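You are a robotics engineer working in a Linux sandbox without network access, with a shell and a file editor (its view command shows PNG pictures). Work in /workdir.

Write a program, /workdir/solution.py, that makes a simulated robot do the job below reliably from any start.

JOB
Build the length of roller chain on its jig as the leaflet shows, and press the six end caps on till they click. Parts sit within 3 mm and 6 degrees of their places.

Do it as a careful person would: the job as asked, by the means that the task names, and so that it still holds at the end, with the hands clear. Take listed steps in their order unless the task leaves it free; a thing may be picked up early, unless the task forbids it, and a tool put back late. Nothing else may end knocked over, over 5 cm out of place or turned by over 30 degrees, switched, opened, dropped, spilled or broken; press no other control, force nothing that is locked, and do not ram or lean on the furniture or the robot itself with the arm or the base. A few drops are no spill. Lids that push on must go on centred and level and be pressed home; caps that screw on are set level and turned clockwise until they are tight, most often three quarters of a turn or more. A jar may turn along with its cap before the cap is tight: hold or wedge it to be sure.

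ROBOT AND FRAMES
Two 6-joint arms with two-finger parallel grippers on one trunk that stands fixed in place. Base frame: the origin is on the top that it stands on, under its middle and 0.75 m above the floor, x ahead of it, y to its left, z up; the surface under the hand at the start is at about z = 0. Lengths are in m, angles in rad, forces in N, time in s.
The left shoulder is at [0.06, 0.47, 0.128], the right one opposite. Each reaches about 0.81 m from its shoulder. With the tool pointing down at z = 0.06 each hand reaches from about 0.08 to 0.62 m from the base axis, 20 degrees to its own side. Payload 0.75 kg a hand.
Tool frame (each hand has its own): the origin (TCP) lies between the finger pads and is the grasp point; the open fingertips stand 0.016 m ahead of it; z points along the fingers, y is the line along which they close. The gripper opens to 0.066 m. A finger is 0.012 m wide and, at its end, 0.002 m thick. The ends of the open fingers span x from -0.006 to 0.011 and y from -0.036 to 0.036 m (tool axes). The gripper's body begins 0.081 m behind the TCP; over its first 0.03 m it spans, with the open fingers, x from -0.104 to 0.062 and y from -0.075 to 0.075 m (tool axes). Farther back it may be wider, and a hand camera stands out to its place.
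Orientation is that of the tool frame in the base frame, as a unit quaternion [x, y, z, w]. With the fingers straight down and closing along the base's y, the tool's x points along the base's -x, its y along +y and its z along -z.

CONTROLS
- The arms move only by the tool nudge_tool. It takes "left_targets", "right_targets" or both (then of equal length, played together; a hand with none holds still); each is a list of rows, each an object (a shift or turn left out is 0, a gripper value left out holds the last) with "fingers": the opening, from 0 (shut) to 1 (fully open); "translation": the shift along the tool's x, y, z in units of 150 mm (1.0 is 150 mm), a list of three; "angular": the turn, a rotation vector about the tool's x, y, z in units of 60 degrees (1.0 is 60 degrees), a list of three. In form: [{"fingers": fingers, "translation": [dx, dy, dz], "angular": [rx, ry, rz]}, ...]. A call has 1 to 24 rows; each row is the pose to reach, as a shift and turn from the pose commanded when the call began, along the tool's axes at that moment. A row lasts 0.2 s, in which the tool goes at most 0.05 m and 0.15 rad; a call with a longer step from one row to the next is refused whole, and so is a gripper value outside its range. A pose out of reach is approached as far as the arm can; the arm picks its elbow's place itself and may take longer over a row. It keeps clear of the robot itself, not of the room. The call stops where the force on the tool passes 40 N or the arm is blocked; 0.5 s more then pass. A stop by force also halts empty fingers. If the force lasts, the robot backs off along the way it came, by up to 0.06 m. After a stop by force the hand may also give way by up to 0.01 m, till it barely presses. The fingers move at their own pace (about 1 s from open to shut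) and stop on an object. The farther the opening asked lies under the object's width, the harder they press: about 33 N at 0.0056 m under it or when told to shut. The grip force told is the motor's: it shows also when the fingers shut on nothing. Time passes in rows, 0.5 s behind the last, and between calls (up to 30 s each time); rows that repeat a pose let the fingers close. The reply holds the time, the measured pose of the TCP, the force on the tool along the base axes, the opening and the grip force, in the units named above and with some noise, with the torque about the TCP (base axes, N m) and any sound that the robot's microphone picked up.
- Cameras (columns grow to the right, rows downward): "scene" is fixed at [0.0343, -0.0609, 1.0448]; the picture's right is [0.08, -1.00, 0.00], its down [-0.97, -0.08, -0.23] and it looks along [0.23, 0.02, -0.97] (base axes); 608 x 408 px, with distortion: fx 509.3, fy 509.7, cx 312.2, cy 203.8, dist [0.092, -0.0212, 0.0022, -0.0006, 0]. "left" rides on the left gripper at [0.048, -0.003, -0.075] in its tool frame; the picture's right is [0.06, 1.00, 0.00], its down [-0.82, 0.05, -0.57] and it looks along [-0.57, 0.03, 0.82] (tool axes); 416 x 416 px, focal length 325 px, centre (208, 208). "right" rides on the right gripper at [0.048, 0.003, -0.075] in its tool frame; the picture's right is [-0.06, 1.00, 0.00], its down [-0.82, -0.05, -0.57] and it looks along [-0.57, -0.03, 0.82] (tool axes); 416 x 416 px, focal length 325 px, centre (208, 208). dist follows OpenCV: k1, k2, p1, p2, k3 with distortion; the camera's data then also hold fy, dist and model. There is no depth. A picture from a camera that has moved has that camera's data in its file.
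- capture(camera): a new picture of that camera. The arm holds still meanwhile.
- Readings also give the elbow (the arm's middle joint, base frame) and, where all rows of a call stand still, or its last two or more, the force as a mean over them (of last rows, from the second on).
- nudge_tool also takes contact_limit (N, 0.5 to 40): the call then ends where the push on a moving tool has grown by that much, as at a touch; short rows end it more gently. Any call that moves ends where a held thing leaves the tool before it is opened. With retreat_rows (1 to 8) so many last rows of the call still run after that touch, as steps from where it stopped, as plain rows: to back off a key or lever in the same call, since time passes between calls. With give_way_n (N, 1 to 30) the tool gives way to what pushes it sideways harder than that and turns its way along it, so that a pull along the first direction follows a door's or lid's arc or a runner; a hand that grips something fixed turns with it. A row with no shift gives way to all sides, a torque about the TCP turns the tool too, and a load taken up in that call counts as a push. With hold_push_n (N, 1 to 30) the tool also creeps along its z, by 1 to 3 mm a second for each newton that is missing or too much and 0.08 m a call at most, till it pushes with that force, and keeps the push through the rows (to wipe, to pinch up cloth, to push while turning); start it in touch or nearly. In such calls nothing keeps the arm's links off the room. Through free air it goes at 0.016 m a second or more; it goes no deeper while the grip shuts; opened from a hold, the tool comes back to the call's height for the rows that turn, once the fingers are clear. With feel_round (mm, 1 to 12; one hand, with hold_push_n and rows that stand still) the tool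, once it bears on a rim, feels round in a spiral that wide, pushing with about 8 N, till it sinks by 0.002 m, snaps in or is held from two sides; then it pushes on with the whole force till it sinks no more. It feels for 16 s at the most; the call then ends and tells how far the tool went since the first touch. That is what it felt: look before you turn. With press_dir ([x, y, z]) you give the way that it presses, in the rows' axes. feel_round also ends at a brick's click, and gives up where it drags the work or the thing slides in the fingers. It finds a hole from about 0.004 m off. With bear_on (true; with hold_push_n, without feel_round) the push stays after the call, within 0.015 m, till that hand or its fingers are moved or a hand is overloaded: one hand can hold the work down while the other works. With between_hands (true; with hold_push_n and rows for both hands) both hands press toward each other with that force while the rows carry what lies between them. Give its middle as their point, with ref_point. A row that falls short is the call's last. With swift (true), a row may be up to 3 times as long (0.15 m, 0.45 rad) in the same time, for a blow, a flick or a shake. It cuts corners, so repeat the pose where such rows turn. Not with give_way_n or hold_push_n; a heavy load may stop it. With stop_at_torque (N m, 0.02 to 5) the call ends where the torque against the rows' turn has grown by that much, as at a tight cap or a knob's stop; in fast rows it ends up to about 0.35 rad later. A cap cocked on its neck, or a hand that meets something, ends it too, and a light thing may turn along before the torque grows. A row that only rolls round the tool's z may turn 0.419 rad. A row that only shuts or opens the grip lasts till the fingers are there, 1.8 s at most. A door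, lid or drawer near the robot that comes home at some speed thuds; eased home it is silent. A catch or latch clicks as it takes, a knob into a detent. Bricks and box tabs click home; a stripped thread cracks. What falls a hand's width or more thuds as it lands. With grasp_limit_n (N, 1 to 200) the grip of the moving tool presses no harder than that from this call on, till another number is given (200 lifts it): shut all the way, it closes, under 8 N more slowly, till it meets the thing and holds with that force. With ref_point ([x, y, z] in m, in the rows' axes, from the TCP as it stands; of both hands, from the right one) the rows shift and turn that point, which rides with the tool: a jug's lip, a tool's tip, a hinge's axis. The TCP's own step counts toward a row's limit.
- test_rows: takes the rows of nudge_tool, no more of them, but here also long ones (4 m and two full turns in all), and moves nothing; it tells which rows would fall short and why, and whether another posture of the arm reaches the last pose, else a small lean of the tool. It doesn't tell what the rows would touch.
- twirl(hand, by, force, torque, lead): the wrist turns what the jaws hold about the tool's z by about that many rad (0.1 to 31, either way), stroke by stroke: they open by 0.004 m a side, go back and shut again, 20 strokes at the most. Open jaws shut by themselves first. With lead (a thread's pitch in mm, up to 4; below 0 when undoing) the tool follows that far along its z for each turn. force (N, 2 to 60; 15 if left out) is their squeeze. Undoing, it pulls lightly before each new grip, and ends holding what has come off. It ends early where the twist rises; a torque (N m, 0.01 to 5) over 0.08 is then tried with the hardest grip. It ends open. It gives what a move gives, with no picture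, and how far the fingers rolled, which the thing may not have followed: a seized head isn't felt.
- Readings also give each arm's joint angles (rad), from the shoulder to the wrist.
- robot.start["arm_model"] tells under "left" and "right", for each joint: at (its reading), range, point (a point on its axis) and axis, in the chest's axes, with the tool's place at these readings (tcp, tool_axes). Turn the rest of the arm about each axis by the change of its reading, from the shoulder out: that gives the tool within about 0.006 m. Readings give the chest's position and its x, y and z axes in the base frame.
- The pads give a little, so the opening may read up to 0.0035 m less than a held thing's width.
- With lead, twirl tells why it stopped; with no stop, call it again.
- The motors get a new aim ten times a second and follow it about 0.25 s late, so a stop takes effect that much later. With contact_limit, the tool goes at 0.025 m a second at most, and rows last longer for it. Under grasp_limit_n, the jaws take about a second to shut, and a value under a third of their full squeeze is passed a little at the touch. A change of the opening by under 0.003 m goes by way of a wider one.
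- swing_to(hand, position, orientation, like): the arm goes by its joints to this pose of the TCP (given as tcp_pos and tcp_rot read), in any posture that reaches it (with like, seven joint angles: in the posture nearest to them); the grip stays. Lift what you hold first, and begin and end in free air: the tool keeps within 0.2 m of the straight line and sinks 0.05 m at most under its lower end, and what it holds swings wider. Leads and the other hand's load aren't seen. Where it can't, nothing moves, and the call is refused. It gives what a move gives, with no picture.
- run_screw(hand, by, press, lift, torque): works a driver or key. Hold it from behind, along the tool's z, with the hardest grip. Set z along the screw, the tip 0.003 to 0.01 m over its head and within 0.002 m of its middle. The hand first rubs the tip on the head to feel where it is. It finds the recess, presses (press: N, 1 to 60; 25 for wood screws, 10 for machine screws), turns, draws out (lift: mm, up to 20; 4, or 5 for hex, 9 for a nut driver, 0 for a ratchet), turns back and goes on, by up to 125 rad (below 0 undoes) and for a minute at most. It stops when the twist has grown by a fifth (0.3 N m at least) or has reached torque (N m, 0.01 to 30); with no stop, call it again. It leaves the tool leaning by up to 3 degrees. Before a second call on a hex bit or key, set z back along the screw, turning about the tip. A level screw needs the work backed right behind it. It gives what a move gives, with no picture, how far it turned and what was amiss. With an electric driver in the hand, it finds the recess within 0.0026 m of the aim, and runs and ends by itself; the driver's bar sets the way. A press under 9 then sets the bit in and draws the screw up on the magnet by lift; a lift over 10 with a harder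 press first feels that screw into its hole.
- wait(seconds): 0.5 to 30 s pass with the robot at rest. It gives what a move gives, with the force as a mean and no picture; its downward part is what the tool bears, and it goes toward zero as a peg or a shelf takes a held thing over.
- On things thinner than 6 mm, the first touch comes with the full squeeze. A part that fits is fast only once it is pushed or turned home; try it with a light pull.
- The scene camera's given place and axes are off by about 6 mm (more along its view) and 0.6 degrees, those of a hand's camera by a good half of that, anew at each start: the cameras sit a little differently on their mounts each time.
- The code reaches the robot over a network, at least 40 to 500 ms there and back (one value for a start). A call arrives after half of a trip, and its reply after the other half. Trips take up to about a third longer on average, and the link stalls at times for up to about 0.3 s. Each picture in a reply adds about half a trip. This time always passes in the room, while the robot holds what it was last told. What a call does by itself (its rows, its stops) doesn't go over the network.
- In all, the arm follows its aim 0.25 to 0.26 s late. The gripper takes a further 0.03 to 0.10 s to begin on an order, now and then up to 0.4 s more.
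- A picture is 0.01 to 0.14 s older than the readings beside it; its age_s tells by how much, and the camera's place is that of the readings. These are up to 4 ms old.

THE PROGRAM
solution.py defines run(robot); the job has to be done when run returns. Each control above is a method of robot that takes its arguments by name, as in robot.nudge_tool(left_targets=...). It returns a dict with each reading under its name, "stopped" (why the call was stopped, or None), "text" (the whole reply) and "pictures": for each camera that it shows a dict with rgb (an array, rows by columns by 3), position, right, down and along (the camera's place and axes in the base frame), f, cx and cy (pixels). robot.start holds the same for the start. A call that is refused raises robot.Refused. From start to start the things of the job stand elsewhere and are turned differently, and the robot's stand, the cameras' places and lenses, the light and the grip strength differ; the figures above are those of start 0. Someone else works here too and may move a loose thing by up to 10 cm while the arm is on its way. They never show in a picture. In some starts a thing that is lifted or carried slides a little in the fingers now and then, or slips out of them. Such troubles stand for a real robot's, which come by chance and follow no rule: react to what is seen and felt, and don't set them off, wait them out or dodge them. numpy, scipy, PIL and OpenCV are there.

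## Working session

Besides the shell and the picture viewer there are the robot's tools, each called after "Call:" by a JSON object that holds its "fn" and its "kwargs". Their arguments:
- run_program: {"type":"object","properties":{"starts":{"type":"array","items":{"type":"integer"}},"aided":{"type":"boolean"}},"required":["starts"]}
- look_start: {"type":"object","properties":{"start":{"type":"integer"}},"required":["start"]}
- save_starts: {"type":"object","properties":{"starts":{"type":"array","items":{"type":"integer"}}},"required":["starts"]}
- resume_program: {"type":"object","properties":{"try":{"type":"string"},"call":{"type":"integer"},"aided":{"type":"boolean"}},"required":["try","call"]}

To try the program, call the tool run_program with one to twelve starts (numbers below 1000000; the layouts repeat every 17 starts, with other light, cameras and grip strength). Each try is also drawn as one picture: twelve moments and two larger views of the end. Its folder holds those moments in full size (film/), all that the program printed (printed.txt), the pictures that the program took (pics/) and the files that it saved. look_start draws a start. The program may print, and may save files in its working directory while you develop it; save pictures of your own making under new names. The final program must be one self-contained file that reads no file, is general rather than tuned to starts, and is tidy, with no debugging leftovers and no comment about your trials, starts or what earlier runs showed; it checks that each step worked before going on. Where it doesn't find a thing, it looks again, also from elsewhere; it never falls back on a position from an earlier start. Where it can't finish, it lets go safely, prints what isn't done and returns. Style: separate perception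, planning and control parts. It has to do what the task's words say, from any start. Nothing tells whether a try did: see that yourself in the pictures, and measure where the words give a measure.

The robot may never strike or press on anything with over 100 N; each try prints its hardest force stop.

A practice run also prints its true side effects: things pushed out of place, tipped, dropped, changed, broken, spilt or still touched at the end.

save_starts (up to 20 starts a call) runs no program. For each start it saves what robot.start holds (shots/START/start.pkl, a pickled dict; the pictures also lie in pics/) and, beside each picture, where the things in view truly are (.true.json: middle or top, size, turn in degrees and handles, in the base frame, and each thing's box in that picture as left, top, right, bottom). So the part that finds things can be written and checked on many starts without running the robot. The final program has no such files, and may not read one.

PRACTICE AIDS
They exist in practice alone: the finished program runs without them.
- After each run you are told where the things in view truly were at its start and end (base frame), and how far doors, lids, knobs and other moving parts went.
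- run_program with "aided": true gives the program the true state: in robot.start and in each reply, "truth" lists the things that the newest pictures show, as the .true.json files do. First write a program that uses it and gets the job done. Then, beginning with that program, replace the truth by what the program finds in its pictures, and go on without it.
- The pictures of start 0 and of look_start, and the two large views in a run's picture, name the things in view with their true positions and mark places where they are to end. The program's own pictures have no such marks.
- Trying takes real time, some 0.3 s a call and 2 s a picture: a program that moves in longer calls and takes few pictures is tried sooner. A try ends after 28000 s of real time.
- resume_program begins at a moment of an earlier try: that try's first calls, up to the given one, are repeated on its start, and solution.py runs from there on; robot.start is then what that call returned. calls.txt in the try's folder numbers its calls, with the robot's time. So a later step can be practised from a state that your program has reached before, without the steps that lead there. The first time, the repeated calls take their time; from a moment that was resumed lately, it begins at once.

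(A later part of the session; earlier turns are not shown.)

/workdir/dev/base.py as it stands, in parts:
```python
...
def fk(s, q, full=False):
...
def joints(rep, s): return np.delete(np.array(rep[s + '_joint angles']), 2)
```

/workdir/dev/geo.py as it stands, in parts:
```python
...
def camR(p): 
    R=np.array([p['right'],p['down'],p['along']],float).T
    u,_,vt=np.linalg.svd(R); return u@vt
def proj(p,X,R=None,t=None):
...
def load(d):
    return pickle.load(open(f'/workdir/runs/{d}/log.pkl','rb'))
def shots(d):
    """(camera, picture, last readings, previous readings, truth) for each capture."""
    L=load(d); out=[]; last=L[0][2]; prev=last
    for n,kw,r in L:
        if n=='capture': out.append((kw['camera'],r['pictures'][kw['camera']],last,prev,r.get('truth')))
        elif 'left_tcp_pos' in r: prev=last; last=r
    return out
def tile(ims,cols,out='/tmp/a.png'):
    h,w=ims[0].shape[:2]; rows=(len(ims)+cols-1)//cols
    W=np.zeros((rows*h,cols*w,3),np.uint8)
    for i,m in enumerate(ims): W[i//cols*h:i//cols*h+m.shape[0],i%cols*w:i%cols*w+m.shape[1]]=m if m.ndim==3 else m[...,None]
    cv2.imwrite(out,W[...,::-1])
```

View /tmp/a.png

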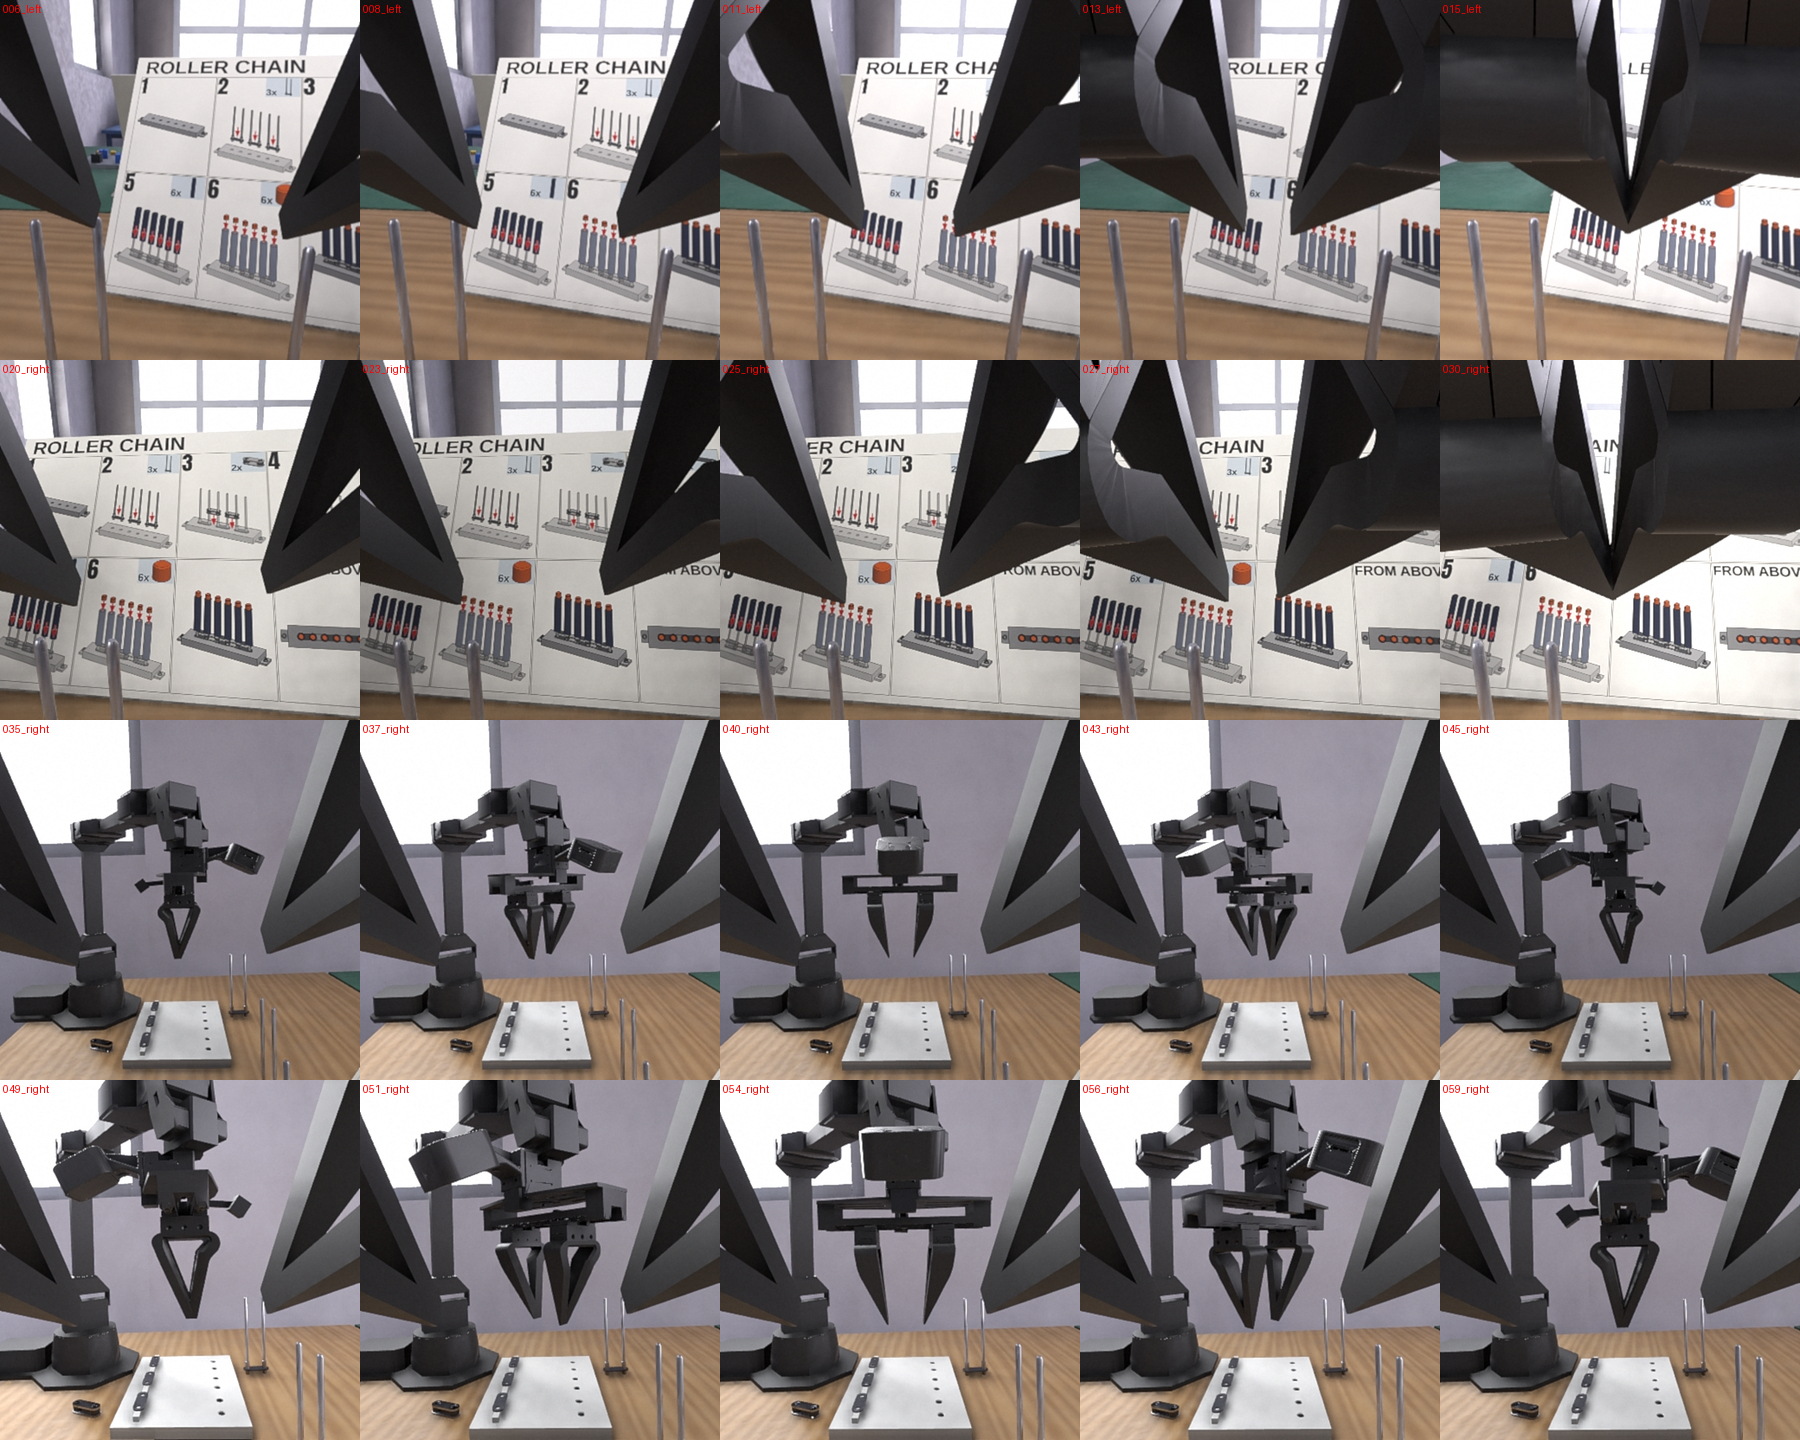

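```bash
cd /workdir; mkdir -p src; cat > src/a_geometry.py <<'E'
"""Builds a length of roller chain on its jig: pin links, inner links, outer plates, rollers, end caps."""
import itertools

import cv2
import numpy as np
from scipy.spatial.transform import Rotation

MM = 0.001
DEG = np.pi / 180
UP = np.array([0.0, 0.0, 1.0])


# ======================================================================================================
# Geometry. A pose is a 4 x 4 matrix, a twist is six numbers: a shift, then a rotation vector.
# ======================================================================================================

def rot_x(a):
    c, s = np.cos(a), np.sin(a)
    return np.array([[1.0, 0, 0], [0, c, -s], [0, s, c]])


def rot_y(a):
    c, s = np.cos(a), np.sin(a)
    return np.array([[c, 0, s], [0, 1.0, 0], [-s, 0, c]])


def rot_z(a):
    c, s = np.cos(a), np.sin(a)
    return np.array([[c, -s, 0], [s, c, 0], [0, 0, 1.0]])


def rotation(vector):
    return cv2.Rodrigues(np.array(vector, float))[0]


def pose(position=(0, 0, 0), turn=None):
    T = np.eye(4)
    T[:3, 3] = position
    if turn is not None:
        T[:3, :3] = turn
    return T


def inverse(T):
    return pose(-T[:3, :3].T @ T[:3, 3], T[:3, :3].T)


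def carry(T, points):
    return np.asarray(points) @ T[:3, :3].T + T[:3, 3]


def shifted(T, shift):
    return pose(T[:3, 3] + shift, T[:3, :3])


def from_twist(twist):
    return pose(twist[:3], rotation(twist[3:]))


def to_twist(T):
    return np.r_[T[:3, 3], Rotation.from_matrix(T[:3, :3]).as_rotvec()]


def adjoint(T):
    """The matrix that takes a twist given in the frame T to the frame that T stands in."""
    R, (x, y, z) = T[:3, :3], T[:3, 3]
    return np.block([[R, np.array([[0, -z, y], [z, 0, -x], [-y, x, 0]]) @ R], [np.zeros((3, 3)), R]])


def between(A, B, share):
    """The pose that lies this share of the way from A to B."""
    return A @ from_twist(share * to_twist(inverse(A) @ B))


def norm(v):
    return np.linalg.norm(v, axis=-1)


def unit(v):
    v = np.asarray(v, float)
    return v / np.maximum(norm(v), 1e-12)[..., None]


def angle_between(a, b):
    return float(np.arccos(np.clip(unit(a) @ unit(b), -1, 1)))


def heading(T):
    return float(np.arctan2(T[1, 0], T[0, 0]))


def frame_along(z, x):
    """The rotation whose z is the given one, with its x as near to the given one as can be."""
    z = unit(z)
    y = unit(np.cross(z, x))
    return np.column_stack([np.cross(y, z), y, z])
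E
cat > src/b_shape.py <<'E'


class Shape:
    """A rigid thing made of upright cylinders and boxes, with the edges that a picture shows of it."""

    def __init__(self):
        self.cylinders = np.zeros((0, 5))       # x, y, radius, bottom, top
        self.boxes = np.zeros((0, 6))           # x, y, half length, half width, bottom, top
        self.rods = np.zeros((0, 6))            # x, y, radius, z, and the slope of a cone, weight
        self.rims = np.zeros((0, 14))           # point, tangent, normals of both faces, is a hole, weight

    def add_rim(self, points, tangents, face, other_face, hole=False, weight=1.0):
        columns = np.broadcast_arrays(points, tangents, face, other_face)
        extra = np.tile([float(hole), weight], (len(points), 1))
        self.rims = np.vstack([self.rims, np.hstack(columns + (extra,))])

    def add_line(self, a, b, face, other_face, count, weight=1.0):
        a, b = np.array(a, float), np.array(b, float)
        shares = (np.arange(count)[:, None] + 0.5) / count
        self.add_rim(a + shares * (b - a), unit(b - a), face, other_face, weight=weight)

    def add_arc(self, x, y, z, radius, up, count, start=0.0, sweep=2 * np.pi, hole=False, weight=1.0):
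        a = start + sweep * (np.arange(count) + 0.5) / count
        out = np.column_stack([np.cos(a), np.sin(a), 0 * a])
        self.add_rim([x, y, z] + radius * out, np.cross(UP, out), up * UP, up * UP if hole else out, hole, weight)

    def add_rod(self, x, y, radius, bottom, top, count, top_radius=None, weight=1.0):
        """A cylinder or cone, of which the outline is seen."""
        top_radius = radius if top_radius is None else top_radius
        share = (np.arange(count) + 0.5) / count
        columns = np.broadcast_arrays(x, y, radius + share * (top_radius - radius), bottom + share * (top - bottom),
                                      (top_radius - radius) / (top - bottom), weight)
        self.rods = np.vstack([self.rods, np.column_stack(columns)])
        self.cylinders = np.vstack([self.cylinders, [x, y, min(radius, top_radius), bottom, top]])

    def add_block(self, x, y, length, width, bottom, top, counts, weight=1.0):
        self.boxes = np.vstack([self.boxes, [x, y, length / 2, width / 2, bottom, top]])
        corners = np.array([[1, -1, 0], [1, 1, 0], [-1, 1, 0], [-1, -1, 0]]) * [length / 2, width / 2, 0] + [x, y, top]
        for i, count in enumerate([counts[1], counts[0]] * 2):
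            a, b = corners[i], corners[(i + 1) % 4]
            self.add_line(a, b, UP, unit(np.cross(b - a, UP)), count, weight)

    def add_link_plate(self, half_pitch, radius, bottom, top):
        self.boxes = np.vstack([self.boxes, [0, 0, half_pitch, radius, bottom, top]])
        for side in (1, -1):
            self.cylinders = np.vstack([self.cylinders, [side * half_pitch, 0, radius, bottom, top]])
            for z, up in ((top, 1), (bottom, -1)):
                self.add_arc(side * half_pitch, 0, z, radius, up, 12, -side * np.pi / 2, np.pi)
                self.add_line([-half_pitch, side * radius, z], [half_pitch, side * radius, z],
                              up * UP, np.array([0.0, side, 0]), 10)

    def edges(self, eye):
        """Points, tangents, hole flags, weights and numbers of the edges that face an eye at this place."""
        rims = self.rims
        sight = unit(eye - rims[:, :3])
        facing = np.maximum((sight * rims[:, 6:9]).sum(1), (sight * rims[:, 9:12]).sum(1)) > 0.08
        parts = [np.column_stack([rims[:, :6], rims[:, 12:], np.arange(len(rims))])[facing]]
        x, y, radius, z, slope, weight = self.rods.T
        reach = np.hypot(eye[0] - x, eye[1] - y)
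        cosine = (radius + slope * (eye[2] - z)) / np.maximum(reach, 1e-9)
        for k, side in enumerate((1, -1)):
            a = np.arctan2(eye[1] - y, eye[0] - x) + side * np.arccos(np.clip(cosine, -1, 1))
            c, s = np.cos(a), np.sin(a)
            rows = np.column_stack([x + radius * c, y + radius * s, z, slope * c, slope * s, 1 + 0 * z, 0 * z, weight,
                                    len(rims) + k * len(z) + np.arange(len(z))])
            parts.append(rows[np.abs(cosine) < 0.9])
        rows = np.vstack(parts)
        return rows[:, :3], rows[:, 3:6], rows[:, 6] > 0, rows[:, 7], rows[:, 8].astype(int)

    def hides(self, points, eye, margin):
        """Which points the thing, grown by the margin, hides from the eye."""
        ray = eye - points
        ray = np.where(np.abs(ray) < 1e-9, 1e-9, ray)[:, None, :]
        points = points[:, None, :]
        hidden = np.zeros(len(points), bool)
        if len(self.cylinders):
            x, y, radius, bottom, top = self.cylinders.T
            ends = (np.array([bottom - margin, top + margin])[:, None, :] - points[..., 2]) / ray[..., 2]
            first, last = np.maximum(ends.min(0), 0), np.minimum(ends.max(0), 1)
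            dx, dy = points[..., 0] - x, points[..., 1] - y
            t = np.clip(-(dx * ray[..., 0] + dy * ray[..., 1]) / (ray[..., :2] ** 2).sum(-1), first, last)
            hidden |= ((first < last) & (np.hypot(dx + t * ray[..., 0], dy + t * ray[..., 1]) < radius + margin)).any(1)
        if len(self.boxes):
            x, y, a, b, bottom, top = self.boxes.T
            t0 = (np.column_stack([x - a, y - b, bottom]) - margin - points) / ray
            t1 = (np.column_stack([x + a, y + b, top]) + margin - points) / ray
            first, last = np.maximum(np.minimum(t0, t1).max(-1), 0), np.minimum(np.maximum(t0, t1).min(-1), 1)
            hidden |= (first < last).any(1)
        return hidden

    def distance(self, points):
        """How far each point is from the thing; below zero inside it."""
        points = points[:, None, :]
        x, y, radius, bottom, top = self.cylinders.T
        gaps = [np.stack([np.hypot(points[..., 0] - x, points[..., 1] - y) - radius,
                          np.maximum(bottom - points[..., 2], points[..., 2] - top)], -1)]
        x, y, a, b, bottom, top = self.boxes.T
        gaps.append(np.stack([np.abs(points[..., 0] - x) - a, np.abs(points[..., 1] - y) - b,
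                              np.maximum(bottom - points[..., 2], points[..., 2] - top)], -1))
        return np.hstack([norm(np.maximum(g, 0)) + np.minimum(g.max(-1), 0) for g in gaps]).min(1)
E
cat > /tmp/t.py <<'E'
import sys; sys.path.insert(0,'/workdir/dev')
from geo import *
S=shots('005_start10')
# rectified top views at several heights, median over the pictures
def ortho(p,z,x0,x1,y0,y1,k):
    xs=np.arange(x1,x0,-1/k/1000); ys=np.arange(y1,y0,-1/k/1000)
    Y,X=np.meshgrid(ys,xs); P=np.c_[X.ravel(),Y.ravel(),np.full(X.size,z)]
    u=proj(p,P).reshape(X.shape+(2,)).astype(np.float32)
    return cv2.remap(p['rgb'],u[...,0],u[...,1],cv2.INTER_LINEAR)
d=pickle.load(open('shots/10/start.pkl','rb'))
im=ortho(d['pictures']['scene'],0.016,0.08,0.42,-0.4,0.5,2).copy()
for y in range(-4,6): cv2.putText(im,'%.1f'%(y/10),(int((0.5-y/10)*2000),12),0,0.4,(255,0,0)); cv2.line(im,(int((0.5-y/10)*2000),0),(int((0.5-y/10)*2000),25),(255,0,0))
tile([im],1)
E
python3 /tmp/t.py
```

```text
(no output)
```

View /tmp/a.png

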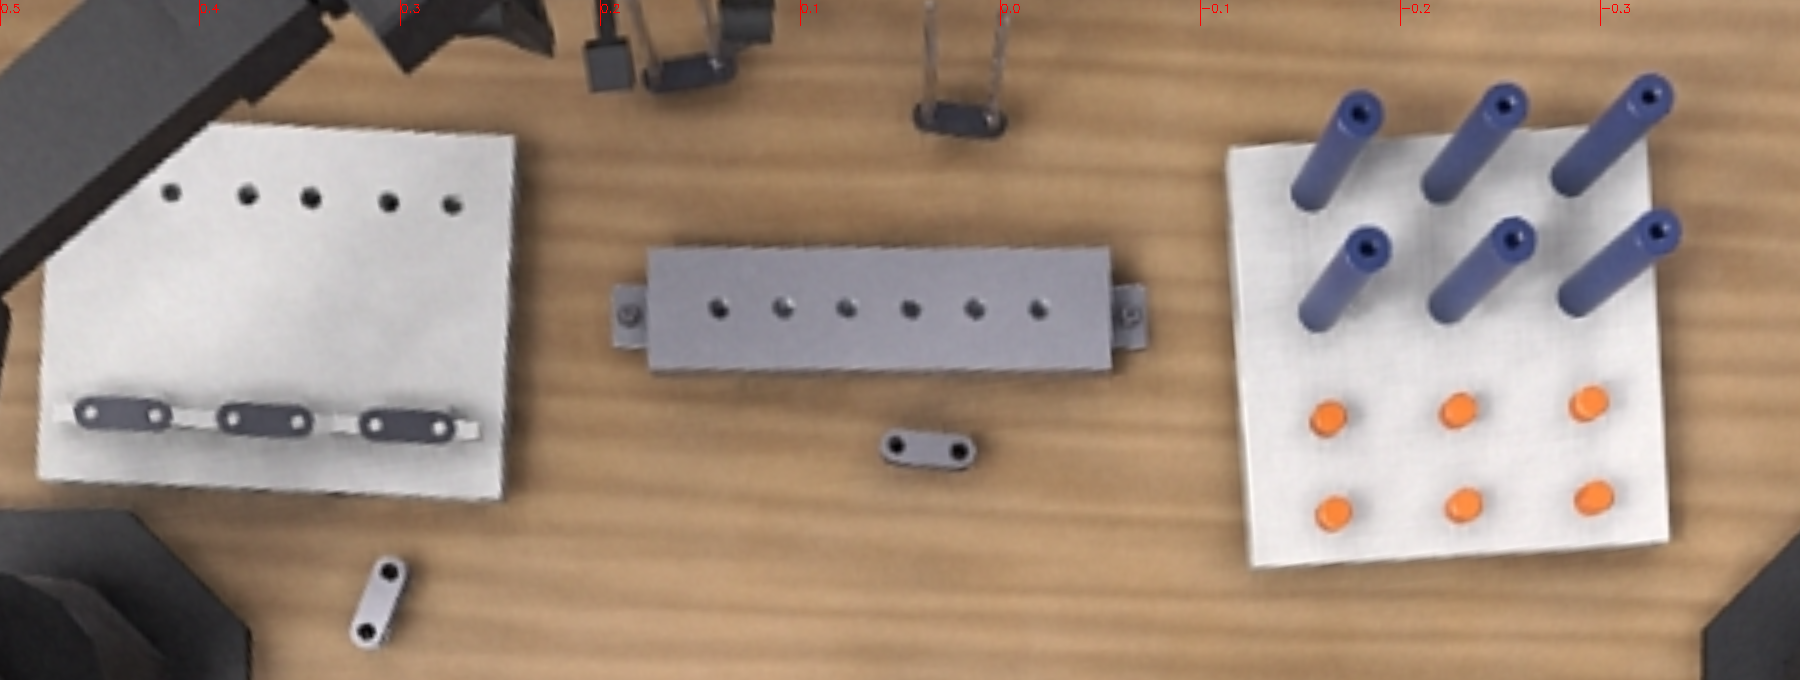

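```bash
cd /workdir; cat > dev/study.py <<'E'
import sys; sys.path.insert(0,'/workdir/dev')
exec(open('/workdir/src/a_geometry.py').read()); exec(open('/workdir/src/b_shape.py').read())
from geo import shots, tile, camR, pickle
import base
np.set_printoptions(suppress=True,linewidth=200,precision=2)
MIX=np.array([[1/3,1/3,1/3],[0.9,0,-0.9],[-0.5,1,-0.5]],np.float32)
class V:
    def __init__(s,p,mask=None):
        s.rgb=p['rgb']; s.T0=pose(p['position'],camR(p)); s.T=s.T0.copy(); s.f=p['f']; s.c=np.array([p['cx'],p['cy']])-0.5
        s.im=cv2.GaussianBlur(s.rgb.astype(np.float32)@MIX.T,(0,0),0.6)
        s.mask=np.zeros(s.rgb.shape[:2],bool) if mask is None else mask
    def project(s,X,T=None):
        c=carry(inverse(s.T if T is None else T),X); return c[:,:2]/np.maximum(c[:,2:],1e-3)*s.f+s.c,c
    def sample(s,uv):
        u=uv.reshape(len(uv),-1,2).astype(np.float32)
        return cv2.remap(s.im,u[...,0],u[...,1],cv2.INTER_LINEAR,borderMode=cv2.BORDER_REPLICATE).reshape(uv.shape[:-1]+(3,))
    def visible(s,shape,T,others):
        eye=carry(inverse(T),s.T[:3,3]); P,Tg,hole,w,ids=shape.edges(eye)
        X=carry(T,P); uv,c=s.project(X)
        ok=(c[:,2]>0.02)&(uv.min(1)>3)&(uv.max(1)<412)
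        ok[ok]=~s.mask[uv[ok,1].astype(int),uv[ok,0].astype(int)]
        ok[ok]=~shape.hides(P[ok]+hole[ok,None]*UP*0.002*np.sign(eye[2]-P[ok,2:]),eye,-0.0001)
        for sh,To in others:
            if sh is not shape or To is not T: ok[ok]=~sh.hides(carry(inverse(To),X[ok]),carry(inverse(To),s.T[:3,3]),-0.0001)
        uv2,_=s.project(carry(T,P+Tg*1e-4)); t=unit(uv2-uv)
        n=np.c_[t[:,1],-t[:,0]]
        # holes: let the normal point out of the hole
        uv3,_=s.project(carry(T,P+np.cross(Tg,UP)*1e-4)); n*=np.where(((uv3-uv)*n).sum(1)<0,-1,1)[:,None]
        return P[ok],uv[ok],n[ok],hole[ok],w[ok],ids[ok]
    def strength(s,uv,n,hole,off):
        t=np.c_[-n[:,1],n[:,0]]
        g=uv[:,None,None]+n[:,None,None]*off[None,:,None,None]+t[:,None,None]*np.array([-0.8,0,0.8])[None,None,:,None]
        a=s.sample(g+0.6*n[:,None,None]).mean(2); b=s.sample(g-0.6*n[:,None,None]).mean(2)
        d=a-b; m=norm(d)
        m=np.where(hole[:,None],np.maximum(d[...,0],0),m)
        return m
    def match(s,uv,n,hole,rng):
        off=np.arange(-rng,rng+0.01,0.5)
        m=s.strength(uv,n,hole,off)
        peak=np.zeros_like(m,bool); peak[:,1:-1]=(m[:,1:-1]>=m[:,:-2])&(m[:,1:-1]>m[:,2:])
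        sc=np.where(peak,np.sqrt(m)*np.exp(-0.5*(off/(0.7*rng))**2),0)
        k=np.clip(sc.argmax(1),1,len(off)-2); i=np.arange(len(k))
        a,b,c=m[i,k-1],m[i,k],m[i,k+1]
        d=off[k]+0.5*np.clip(0.5*(a-c)/np.minimum(a-2*b+c,-1e-6),-0.5,0.5)
        return d,np.where(sc.max(1)>0,np.clip((b-3)/8,0,1),0)
    def jac(s,X,n):
        uv,c=s.project(X); z=c[:,2]
        g=np.c_[n*s.f/z[:,None],-(n*c[:,:2]).sum(1)*s.f/z**2]
        return np.c_[-g,np.cross(g,c)],g@s.T[:3,:3].T   # camera twist; world shift of the point
def draw(v,bodies,k=1,box=None):
    im=cv2.resize(v.rgb,None,fx=k,fy=k,interpolation=cv2.INTER_CUBIC)
    for sh,T in bodies:
        for u in v.visible(sh,T,bodies)[1]: cv2.circle(im,tuple(np.round(((u+0.5)*k-0.5)*16).astype(int)),10 if k<2 else 16,(0,255,0),-1,cv2.LINE_AA,4)
    return im[::-1,::-1]
E
cat > dev/study1.py <<'E'
from study import *
D=dict(jl=230,jw=60,jh=18,jr=4.2,jc=1.0,pitch=32,jx=266,jy=61,ja=90,
       al=230,aw=180,ah=16,ax=265,ay=361,aa=87.8,ahy=-57,ahx=0,ar=4.2,
       bl=210,bw=210,bh=16,bx=247,by=-223,ba=93,rr=10,cr=8)
N=list(D); x=np.array([D[n] for n in N],float)
ROLL=[(260,-170),(263.5,-234.4),(267,-299),(319.5,-166),(323,-231),(327,-296)]
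CAP=[(158,-176),(162,-241),(166,-305)]
def world(x):
    d=dict(zip(N,x*MM)); B=[]
    s=Shape(); s.add_block(0,0,d['jl'],d['jw'],0,d['jh'],(40,14))
    for i in range(6): s.add_arc((i-2.5)*d['pitch'],0,d['jh']-d['jc'],d['jr'],1,12,hole=True)
    B.append((s,pose([d['jx'],d['jy'],0],rot_z(d['ja']/MM*DEG))))
    s=Shape(); s.add_block(0,0,d['al'],d['aw'],0,d['ah'],(30,30))
    for i in range(3):
        for k in (-.5,.5): s.add_arc((i-1)*0.07+k*d['pitch']+d['ahx'],d['ahy'],d['ah']-d['jc'],d['ar'],1,10,hole=True)
    B.append((s,pose([d['ax'],d['ay'],0],rot_z(d['aa']/MM*DEG))))
    s=Shape(); s.add_block(0,0,d['bl'],d['bw'],0,d['bh'],(30,30))
    B.append((s,pose([d['bx'],d['by'],0],rot_z(d['ba']/MM*DEG))))
    s=Shape()
    for a,b in ROLL: s.add_rod(a*MM,b*MM,d['rr'],0.016,0.124,10); s.add_arc(a*MM,b*MM,0.124,d['rr']-0.0003,1,8,weight=0.3)
    for a,b in CAP: s.add_rod(a*MM,b*MM,d['cr'],0.016,0.029,3)
    B.append((s,pose()))
    return B
views=[]
for run in ['005_start10','005_start27','005_start44']:
    S=shots(run)
    for c in ['left','right']:
        ims=np.array([p['rgb'].max(2) for cc,p,*_ in S if cc==c])
        m=np.median(ims,0)<85
        m=cv2.dilate(cv2.morphologyEx(m.astype(np.uint8),cv2.MORPH_CLOSE,np.ones((45,45))),np.ones((9,9)))>0
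        for cc,p,r,rp,_ in S:
            if cc==c:
                v=V(p,m); v.run=run; v.side=c; v.r=r; v.rp=rp; views.append(v)
B=world(x)
for v in views:   # coarse turn of the camera
    E=[v.visible(sh,T,B) for sh,T in B]
    uv,n,hole=[np.concatenate([e[i] for e in E]) for i in (1,2,3)]
    best=(-1,0,0)
    for dx in range(-20,21,2):
        for dy in range(-20,21,2):
            sc=np.minimum(v.strength(uv+[dx,dy],n,hole,np.array([-.7,.7])).max(1),15).mean()
            if sc>best[0]: best=(sc,dx,dy)
    v.T=v.T@from_twist(np.array([0,0,0,best[2]/v.f,-best[1]/v.f,0])*0.92)
for it,rng in enumerate([8,8,6,6,4,4,3,3,2,2,2,2]):
    B=world(x); Bs=[world(x+0.05*np.eye(len(x))[k]) for k in range(len(x))]
    H=np.eye(len(x))*(1/4 if it>2 else 1e6); g=np.zeros(len(x)); keep=[]; rs=[]
    for v in views:
        Js=[];Ks=[];r=[];W=[]
        for b,(sh,T) in enumerate(B):
            P,uv,n,hole,w,ids=v.visible(sh,T,B)
            if len(P)==0: continue
            d,q=v.match(uv,n,hole,rng); X=carry(T,P); J,gw=v.jac(X,n)
            K=np.zeros((len(P),len(x)))
            for k in range(len(x)):
                s2,T2=Bs[k][b]
                if np.array_equal(s2.rims,sh.rims) and np.array_equal(T2,T) and np.array_equal(s2.rods,sh.rods): continue
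                e=s2.edges(carry(inverse(T2),v.T[:3,3])); lut=np.full((2000,3),np.nan); lut[e[4]]=carry(T2,e[0])
                K[:,k]=np.nan_to_num(((lut[ids]-X)*gw).sum(1)/0.05)
            Js.append(J);Ks.append(K);r.append(d);W.append(w*q/(1+(d/(rng*0.2))**2)**1.5/0.5**2)
        J,K,r,W=map(np.concatenate,(Js,Ks,r,W)); rs.append(r[W>0])
        Pr=np.diag(1/np.array([.01]*3+[.04]*3)**2); e=to_twist(inverse(v.T0)@v.T)
        A=J.T@(J*W[:,None])+Pr; b=J.T@(W*r)-Pr@e; C=J.T@(K*W[:,None]); Ai=np.linalg.inv(A)
        H+=K.T@(K*W[:,None])-C.T@Ai@C; g+=K.T@(W*r)-C.T@Ai@b; keep.append((Ai,b,C)); v.H=A-Pr; v.fit=np.mean((np.abs(r)<0.6)&(W>0))
    dx=np.linalg.solve(H,g); x=x+dx
    for v,(Ai,b,C) in zip(views,keep): v.T=v.T@from_twist(Ai@(b-C@dx))
    print(rng,np.median(np.abs(np.concatenate(rs))),flush=True)
print({n:round(float(a),2) for n,a in zip(N,x)})
print(np.array([v.fit for v in views]))
B=world(x)
tile([draw(views[i],B) for i in range(3,204,26)],4)
pickle.dump([dict(run=v.run,side=v.side,T=v.T,T0=v.T0,H=v.H,fit=v.fit,r={k:a for k,a in v.r.items() if k!='pictures'},rp={k:a for k,a in v.rp.items() if k!='pictures'}) for v in views],open('/tmp/views.pkl','wb'))
E
cd dev; time python3 study1.py
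```

```text
8 1.8065118938684464
8 1.033660026267171
6 0.694313071668148
6 0.5983471348881721
4 0.39481642842292786
4 0.3432723581790924
3 0.2916630506515503
3 0.2660583555698395
2 0.21862216293811798
2 0.20365813374519348
2 0.1953129991889
2 0.1900952383875847
{'jl': 229.12, 'jw': 60.27, 'jh': 17.61, 'jr': 4.12, 'jc': 0.97, 'pitch': 31.6, 'jx': 262.19, 'jy': 53.4, 'ja': 89.89, 'al': 230.08, 'aw': 180.05, 'ah': 13.02, 'ax': 264.16, 'ay': 352.86, 'aa': 87.44, 'ahy': -54.78, 'ahx': 1.03, 'ar': 4.17, 'bl': 208.23, 'bw': 208.71, 'bh': 12.69, 'bx': 245.15, 'by': -229.24, 'ba': 93.37, 'rr': 10.0, 'cr': 6.81}
[0.79 0.55 0.3  0.69 0.26 0.47 0.35 0.75 0.75 0.72 0.39 0.34 0.58 0.68 0.79 0.71 0.77 0.5  0.3  0.5  0.36 0.59 0.61 0.69 0.76 0.9  0.37 0.9  0.85 0.87 0.87 0.75 0.86 0.8  0.74 0.91 0.91 0.86 0.93
 0.83 0.94 0.83 0.91 0.34 0.9  0.29 0.37 0.98 0.31 0.39 0.97 0.99 0.88 0.33 0.84 0.3  0.34 0.86 0.36 0.27 0.85 0.77 0.73 0.82 0.79 0.74 0.67 0.79 0.79 0.7  0.74 0.75 0.77 0.65 0.45 0.77 0.76 0.71
 0.39 0.45 0.72 0.66 0.81 0.73 0.76 0.44 0.54 0.52 0.32 0.62 0.66 0.68 0.79 0.92 0.39 0.9  0.8  0.91 0.89 0.78 0.88 0.84 0.71 0.85 0.94 0.82 0.85 0.86 0.94 0.84 0.88 0.54 0.85 0.35 0.98 0.98 0.34
 0.95 0.92 0.99 0.85 0.29 0.81 0.3  0.99 0.76 0.37 0.8  0.81 0.78 0.67 0.61 0.7  0.64 0.51 0.47 0.86 0.79 0.8  0.81 0.88 0.81 0.8  0.45 0.8  0.69 0.62 0.74 0.8  0.68 0.83 0.7  0.78 0.72 0.53 0.57
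 0.31 0.53 0.58 0.67 0.71 0.82 0.39 0.92 0.82 0.94 0.77 0.67 0.84 0.34 0.72 0.96 0.95 0.65 0.8  0.84 0.96 0.81 0.94 0.75 0.52 0.32 0.37 0.96 0.29 0.47 0.97 0.91 0.93 0.29 0.69 0.22 0.38 0.74 0.41
 0.4  0.85 0.85 0.58 0.85 0.58 0.56 0.53 0.6 ]
real	1m24.116s
user	1m23.312s
sys	0m0.914s
```

View /tmp/a.png

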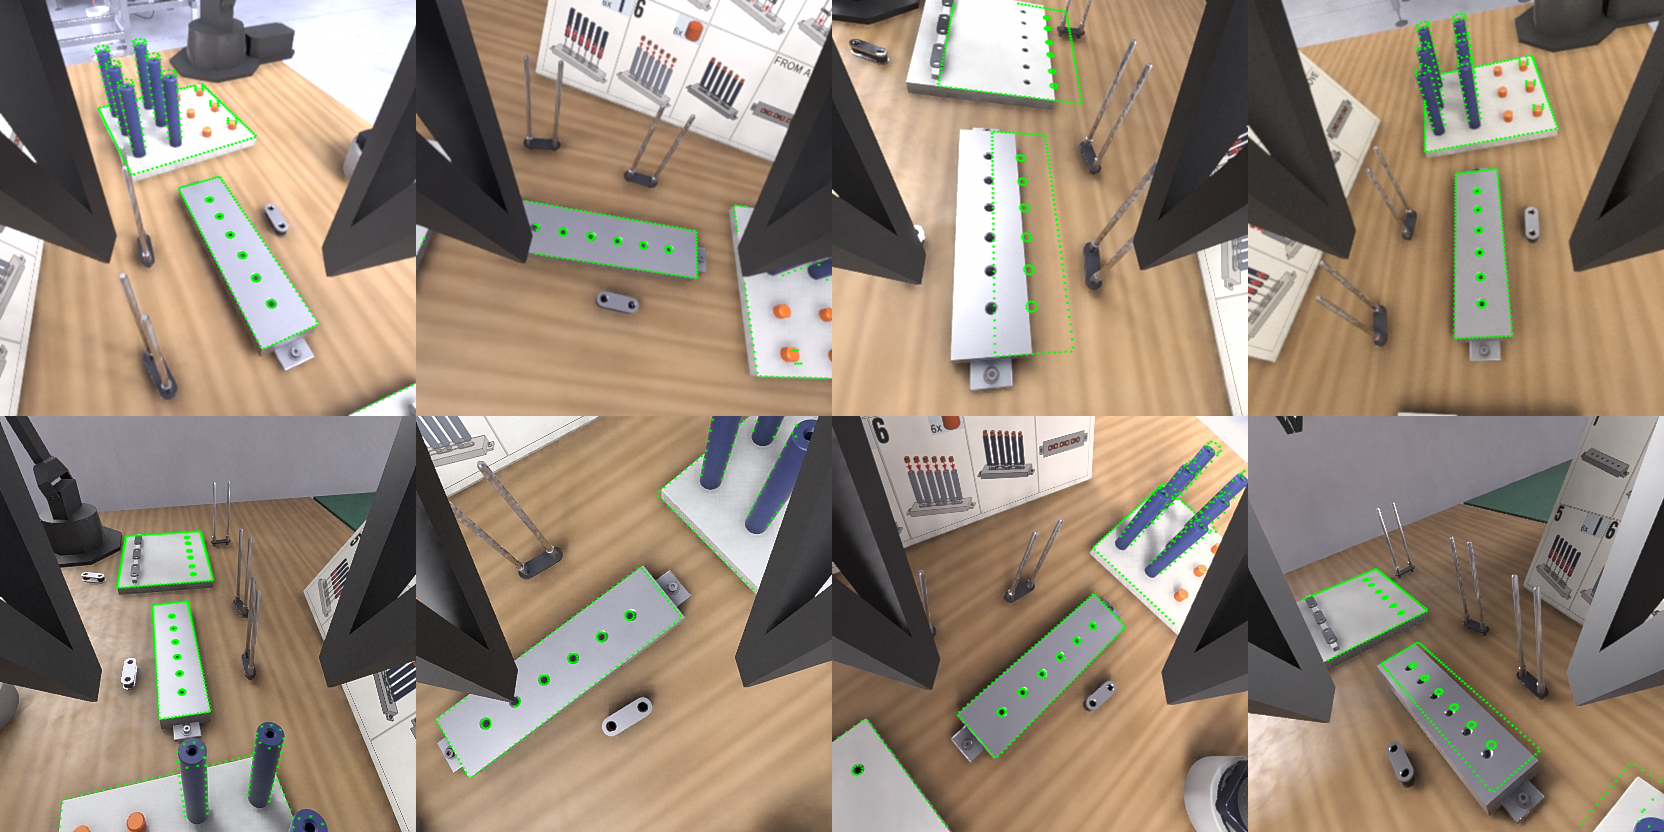

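```bash
cd /workdir/dev; python3 - <<'E'
s=open('study1.py').read()
s=s.replace("jh=18,jr=4.2,jc=1.0,pitch=32,jx=266,jy=61,ja=90","jh=20,jr=4.2,jc=1.0,pitch=31.75,jx=262,jy=53.4,ja=90").replace("ax=265,ay=361,aa=87.8,ahy=-57,ahx=0","ax=264,ay=353,aa=87.5,ahy=-55,ahx=0").replace("bx=247,by=-223,ba=93,","bx=245,by=-229.5,ba=93.3,")
s=s.replace("H=np.eye(len(x))*(1/4 if it>2 else 1e6);","H=np.diag([1e7 if (it<3 or n in ('ah','bh','cr','jc')) else 1/4 for n in N]);")
s=s.replace("range(-20,21,2)","range(-26,27,2)").replace("ims=np.array","ims=np.array").replace("[8,8,6,6,4,4,3,3,2,2,2,2]","[10,8,6,6,4,4,3,3,2,2,2,2,2,2]")
s=s.replace("    for v in views:\n        Js","    for v in views:\n        Js").replace("H+=K.T@(K*W[:,None])-C.T@Ai@C; g+=K.T@(W*r)-C.T@Ai@b;","u=float(np.mean((np.abs(r)<1)&(W>0))>0.7); H+=u*(K.T@(K*W[:,None])-C.T@Ai@C); g+=u*(K.T@(W*r)-C.T@Ai@b);")
open('study1.py','w').write(s)
E
time python3 study1.py
cat > study2.py <<'E'
from study import *
VS=pickle.load(open('/tmp/views.pkl','rb'))
def feats(v):
    s=v['side']; q=base.joints(v['r'],s); p,R,pts,axs=base.fk(s,q,True)
    A=adjoint(inverse(v['T0']))
    J=A@np.vstack([np.cross(pts,axs).T,axs.T])
    # gravity torque on each joint
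    ms=[(0.8,(pts[1]+pts[2])/2,1),(0.7,(pts[2]+pts[3])/2,2),(1.0,pts[3]+0.09*R[:,2]-0.008*R[:,0],5)]
    tau=np.array([sum(axs[j]@np.cross(c-pts[j],[0,0,-9.8*m]) for m,c,k in ms if k>=j) for j in range(6)])
    dq=q-base.joints(v['rp'],s)
    return q,J,tau,dq,A
for run in ['005_start10','005_start27','005_start44']:
  for side in ['left','right']:
    W=[v for v in VS if v['run']==run and v['side']==side and v['fit']>0.7]
    print(run,side,len(W))
    for name in ['mount','+off','+base','+grav','+back','+sin']:
        AA=[];bb=[];raw=[]
        for v in W:
            q,J,tau,dq,A=feats(v); e=to_twist(inverse(v['T0'])@v['T'])
            cols=[np.eye(6)*np.array([.004]*3+[.01]*3)]
            lv=['mount','+off','+base','+grav','+back','+sin'].index(name)
            if lv>=1: cols.append(J*0.02)
            if lv>=2: cols.append(A*np.array([.002]*3+[.004]*3))
            if lv>=3: cols.append(J*tau*0.01)
            if lv>=4: cols.append(J*np.sign(dq)*0.005)
            if lv>=5: cols+= [J*np.sin(q)*0.01,J*np.cos(q)*0.01]
            M=np.hstack(cols); C=np.linalg.inv(v['H']/4+np.eye(6))+np.diag(np.array([.0002]*3+[.0005]*3)**2); L=np.linalg.cholesky(np.linalg.inv(C)).T
            AA.append(L@M); bb.append(L@e); raw.append((M,e,J))
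        A_=np.vstack(AA); b_=np.concatenate(bb); th=np.linalg.solve(A_.T@A_+np.eye(A_.shape[1]),A_.T@b_)
        res=np.array([e-M@th for M,e,J in raw])
        print('  %6s chi %.2f'%(name,np.sqrt(np.mean((A_@th-b_)**2))),'rms mm',np.sqrt((res[:,:3]**2).mean(0))*1000,'deg',np.sqrt((res[:,3:]**2).mean(0))/DEG)
        if name=='+back': print('     mount',th[:3]*4,th[3:6]*10,'off',th[6:12]*20,'base',th[12:18]*[2,2,2,4,4,4],'\n     grav',th[18:24]*10,'back',th[24:30]*5)
E
python3 study2.py
```

```text
10 1.4419428668916225
8 0.4570578895509243
6 0.3463916927576065
6 0.3104107975959778
4 0.1999867483973503
4 0.1760471910238266
3 0.16406405717134476
3 0.15500587224960327
2 0.14802412688732147
2 0.14224061369895935
2 0.1395115703344345
2 0.1379515454173088
2 0.1372876763343811
2 0.1367698311805725
{'jl': 229.78, 'jw': 60.37, 'jh': 21.0, 'jr': 4.11, 'jc': 1.0, 'pitch': 31.69, 'jx': 261.21, 'jy': 49.36, 'ja': 89.78, 'al': 230.28, 'aw': 180.46, 'ah': 16.0, 'ax': 263.7, 'ay': 349.56, 'aa': 87.35, 'ahy': -54.91, 'ahx': 1.14, 'ar': 4.12, 'bl': 211.06, 'bw': 209.99, 'bh': 16.0, 'bx': 243.6, 'by': -235.99, 'ba': 93.21, 'rr': 9.94, 'cr': 8.0}
[0.84 0.76 0.85 0.75 0.94 0.77 0.77 0.78 0.8  0.88 0.83 0.8  0.86 0.8  0.9  0.89 0.9  0.84 0.84 0.82 0.85 0.81 0.86 0.86 0.94 0.94 0.86 0.96 0.94 0.92 0.91 0.92 0.94 0.95 0.89 0.91 0.93 0.94 0.94
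 0.96 0.95 0.93 0.92 0.89 0.93 0.98 0.97 0.97 0.95 0.95 0.97 0.99 0.95 0.93 0.89 0.94 0.97 0.91 0.9  0.85 0.84 0.8  0.87 0.91 0.89 0.87 0.83 0.91 0.88 0.81 0.81 0.83 0.9  0.79 0.81 0.83 0.84 0.87
 0.84 0.81 0.87 0.86 0.9  0.9  0.91 0.85 0.85 0.85 0.82 0.83 0.87 0.83 0.93 0.96 0.82 0.97 0.75 0.94 0.93 0.93 0.97 0.91 0.88 0.85 0.95 0.91 0.85 0.95 0.94 0.94 0.88 0.92 0.93 0.37 0.98 0.99 0.95
 0.96 0.91 0.99 0.91 0.91 0.88 0.94 0.99 0.91 0.92 0.9  0.85 0.69 0.85 0.87 0.82 0.87 0.62 0.88 0.95 0.87 0.87 0.88 0.96 0.87 0.91 0.9  0.89 0.85 0.87 0.84 0.89 0.87 0.91 0.89 0.91 0.87 0.9  0.88
 0.89 0.76 0.8  0.82 0.52 0.86 0.87 0.94 0.82 0.59 0.68 0.64 0.93 0.5  0.87 0.97 0.95 0.91 0.93 0.97 0.97 0.92 0.94 0.89 0.9  0.33 0.95 0.96 0.44 0.95 0.96 0.89 0.98 0.62 0.89 0.97 0.94 0.89 0.29
 0.85 0.85 0.78 0.45 0.94 0.88 0.84 0.83 0.47]
005_start10 left 34
   mount chi 5.50 rms mm [2.05 2.24 1.14] deg [0.38 0.53 0.35]
    +off chi 1.28 rms mm [1.78 1.4  0.58] deg [0.19 0.23 0.1 ]
   +base chi 0.60 rms mm [0.88 0.96 0.49] deg [0.14 0.12 0.06]
   +grav chi 0.60 rms mm [0.88 0.94 0.49] deg [0.14 0.12 0.06]
   +back chi 0.59 rms mm [0.88 0.94 0.48] deg [0.14 0.12 0.06]
     mount [ 3.05 -0.35 -1.64] [ 1.18 -0.12  1.24] off [-6.39  0.72  5.09 10.04  7.85 -8.55] base [ 3.2   1.56  0.18  2.39 -4.94 -5.38] 
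     grav [ 0.   -0.01  0.08 -1.48  0.04  3.86] back [-0.05  0.18  0.1   0.05  0.06 -0.01]
    +sin chi 0.57 rms mm [0.84 0.93 0.47] deg [0.14 0.11 0.06]
005_start10 right 34
   mount chi 19.44 rms mm [2.68 7.14 2.23] deg [1.96 0.8  0.65]
    +off chi 1.73 rms mm [2.31 2.59 1.21] deg [0.45 0.32 0.3 ]
   +base chi 1.06 rms mm [1.02 1.98 0.82] deg [0.34 0.18 0.08]
   +grav chi 1.02 rms mm [1.   1.98 0.8 ] deg [0.35 0.18 0.08]
   +back chi 1.01 rms mm [1.   2.   0.79] deg [0.35 0.18 0.08]
     mount [-2.61  0.66  1.17] [ 0.61 -2.02  2.06] off [  9.7   -9.21   2.58 -48.13  24.54   8.27] base [ 0.89  1.38  2.36 -0.42  8.4   2.4 ] 
     grav [ 0.    0.06 -1.01  6.75  4.43  3.91] back [-0.16 -0.11 -0.09 -0.15  0.18 -0.17]
    +sin chi 0.96 rms mm [1.01 1.95 0.71] deg [0.34 0.18 0.09]
005_start27 left 34
   mount chi 4.98 rms mm [2.45 3.21 0.87] deg [0.56 0.57 0.36]
    +off chi 1.67 rms mm [2.26 2.38 0.67] deg [0.32 0.32 0.13]
   +base chi 1.05 rms mm [1.31 2.41 0.61] deg [0.36 0.21 0.07]
   +grav chi 1.04 rms mm [1.29 2.43 0.6 ] deg [0.37 0.21 0.07]
   +back chi 1.03 rms mm [1.29 2.42 0.6 ] deg [0.37 0.21 0.07]
     mount [ 1.18 -2.62  1.94] [0.55 0.77 3.24] off [-4.34  1.95  4.64  9.97  7.5  -9.84] base [ 3.16  0.24  1.02 -0.2  -3.35 -5.72] 
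     grav [ 0.   -0.26  0.56 -2.4  -2.68  2.92] back [ 0.03  0.05 -0.01 -0.19 -0.06  0.06]
    +sin chi 0.95 rms mm [1.23 2.36 0.58] deg [0.37 0.2  0.06]
005_start27 right 31
   mount chi 19.22 rms mm [2.56 7.01 2.35] deg [1.92 0.84 0.71]
    +off chi 2.12 rms mm [2.57 2.68 1.42] deg [0.46 0.34 0.35]
   +base chi 1.18 rms mm [0.88 2.06 0.85] deg [0.35 0.17 0.09]
   +grav chi 1.14 rms mm [0.8  2.08 0.82] deg [0.36 0.16 0.08]
   +back chi 1.13 rms mm [0.81 2.09 0.82] deg [0.36 0.15 0.08]
     mount [ 1.33 -0.29  5.26] [-2.91 -0.69  1.95] off [  9.97  -8.57   4.69 -48.53  25.05   7.31] base [ 1.24  1.61  1.51 -2.83  9.98  3.12] 
     grav [ 0.   -0.12 -1.55  5.2   3.17  0.99] back [-0.1  -0.12  0.11 -0.17  0.31 -0.01]
    +sin chi 1.07 rms mm [0.82 2.05 0.73] deg [0.36 0.16 0.09]
005_start44 left 29
   mount chi 5.34 rms mm [2.38 2.94 1.15] deg [0.44 0.52 0.34]
    +off chi 1.81 rms mm [2.08 1.83 1.07] deg [0.22 0.32 0.13]
   +base chi 1.28 rms mm [1.47 1.8  0.95] deg [0.25 0.24 0.08]
   +grav chi 1.23 rms mm [1.39 1.87 0.88] deg [0.27 0.23 0.07]
   +back chi 1.21 rms mm [1.4  1.85 0.85] deg [0.26 0.23 0.07]
     mount [2.76 2.13 4.9 ] [ 6.43 -1.95  0.25] off [-3.77  6.22  6.25  9.35  7.9  -5.26] base [ 3.78  1.82 -0.12  1.82 -4.19 -6.52] 
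     grav [ 0.   -0.87 -0.06 -4.14 -6.98  5.43] back [ 0.    0.1  -0.3  -0.32 -0.33  0.12]
    +sin chi 1.07 rms mm [1.38 1.79 0.73] deg [0.27 0.22 0.07]
005_start44 right 28
   mount chi 18.90 rms mm [3.1  7.15 2.37] deg [1.88 1.   0.67]
    +off chi 2.17 rms mm [2.75 2.77 1.63] deg [0.47 0.43 0.34]
   +base chi 1.50 rms mm [1.51 2.02 1.13] deg [0.35 0.32 0.12]
   +grav chi 1.45 rms mm [1.48 2.04 1.  ] deg [0.36 0.31 0.11]
   +back chi 1.44 rms mm [1.47 2.06 0.99] deg [0.36 0.3  0.12]
     mount [-0.64  4.2  10.71] [-1.23 -3.66  0.14] off [  9.3  -10.49  -2.26 -48.16  26.98   9.51] base [ 1.04  2.05  0.48 -1.51  8.74  2.82] 
     grav [ 0.   -0.15  0.37  5.13 -3.47  7.88] back [-0.03  0.1   0.13 -0.09  0.46 -0.19]
    +sin chi 1.36 rms mm [1.51 1.97 0.91] deg [0.35 0.31 0.12]
real	1m34.016s
user	1m33.381s
sys	0m0.739s
```

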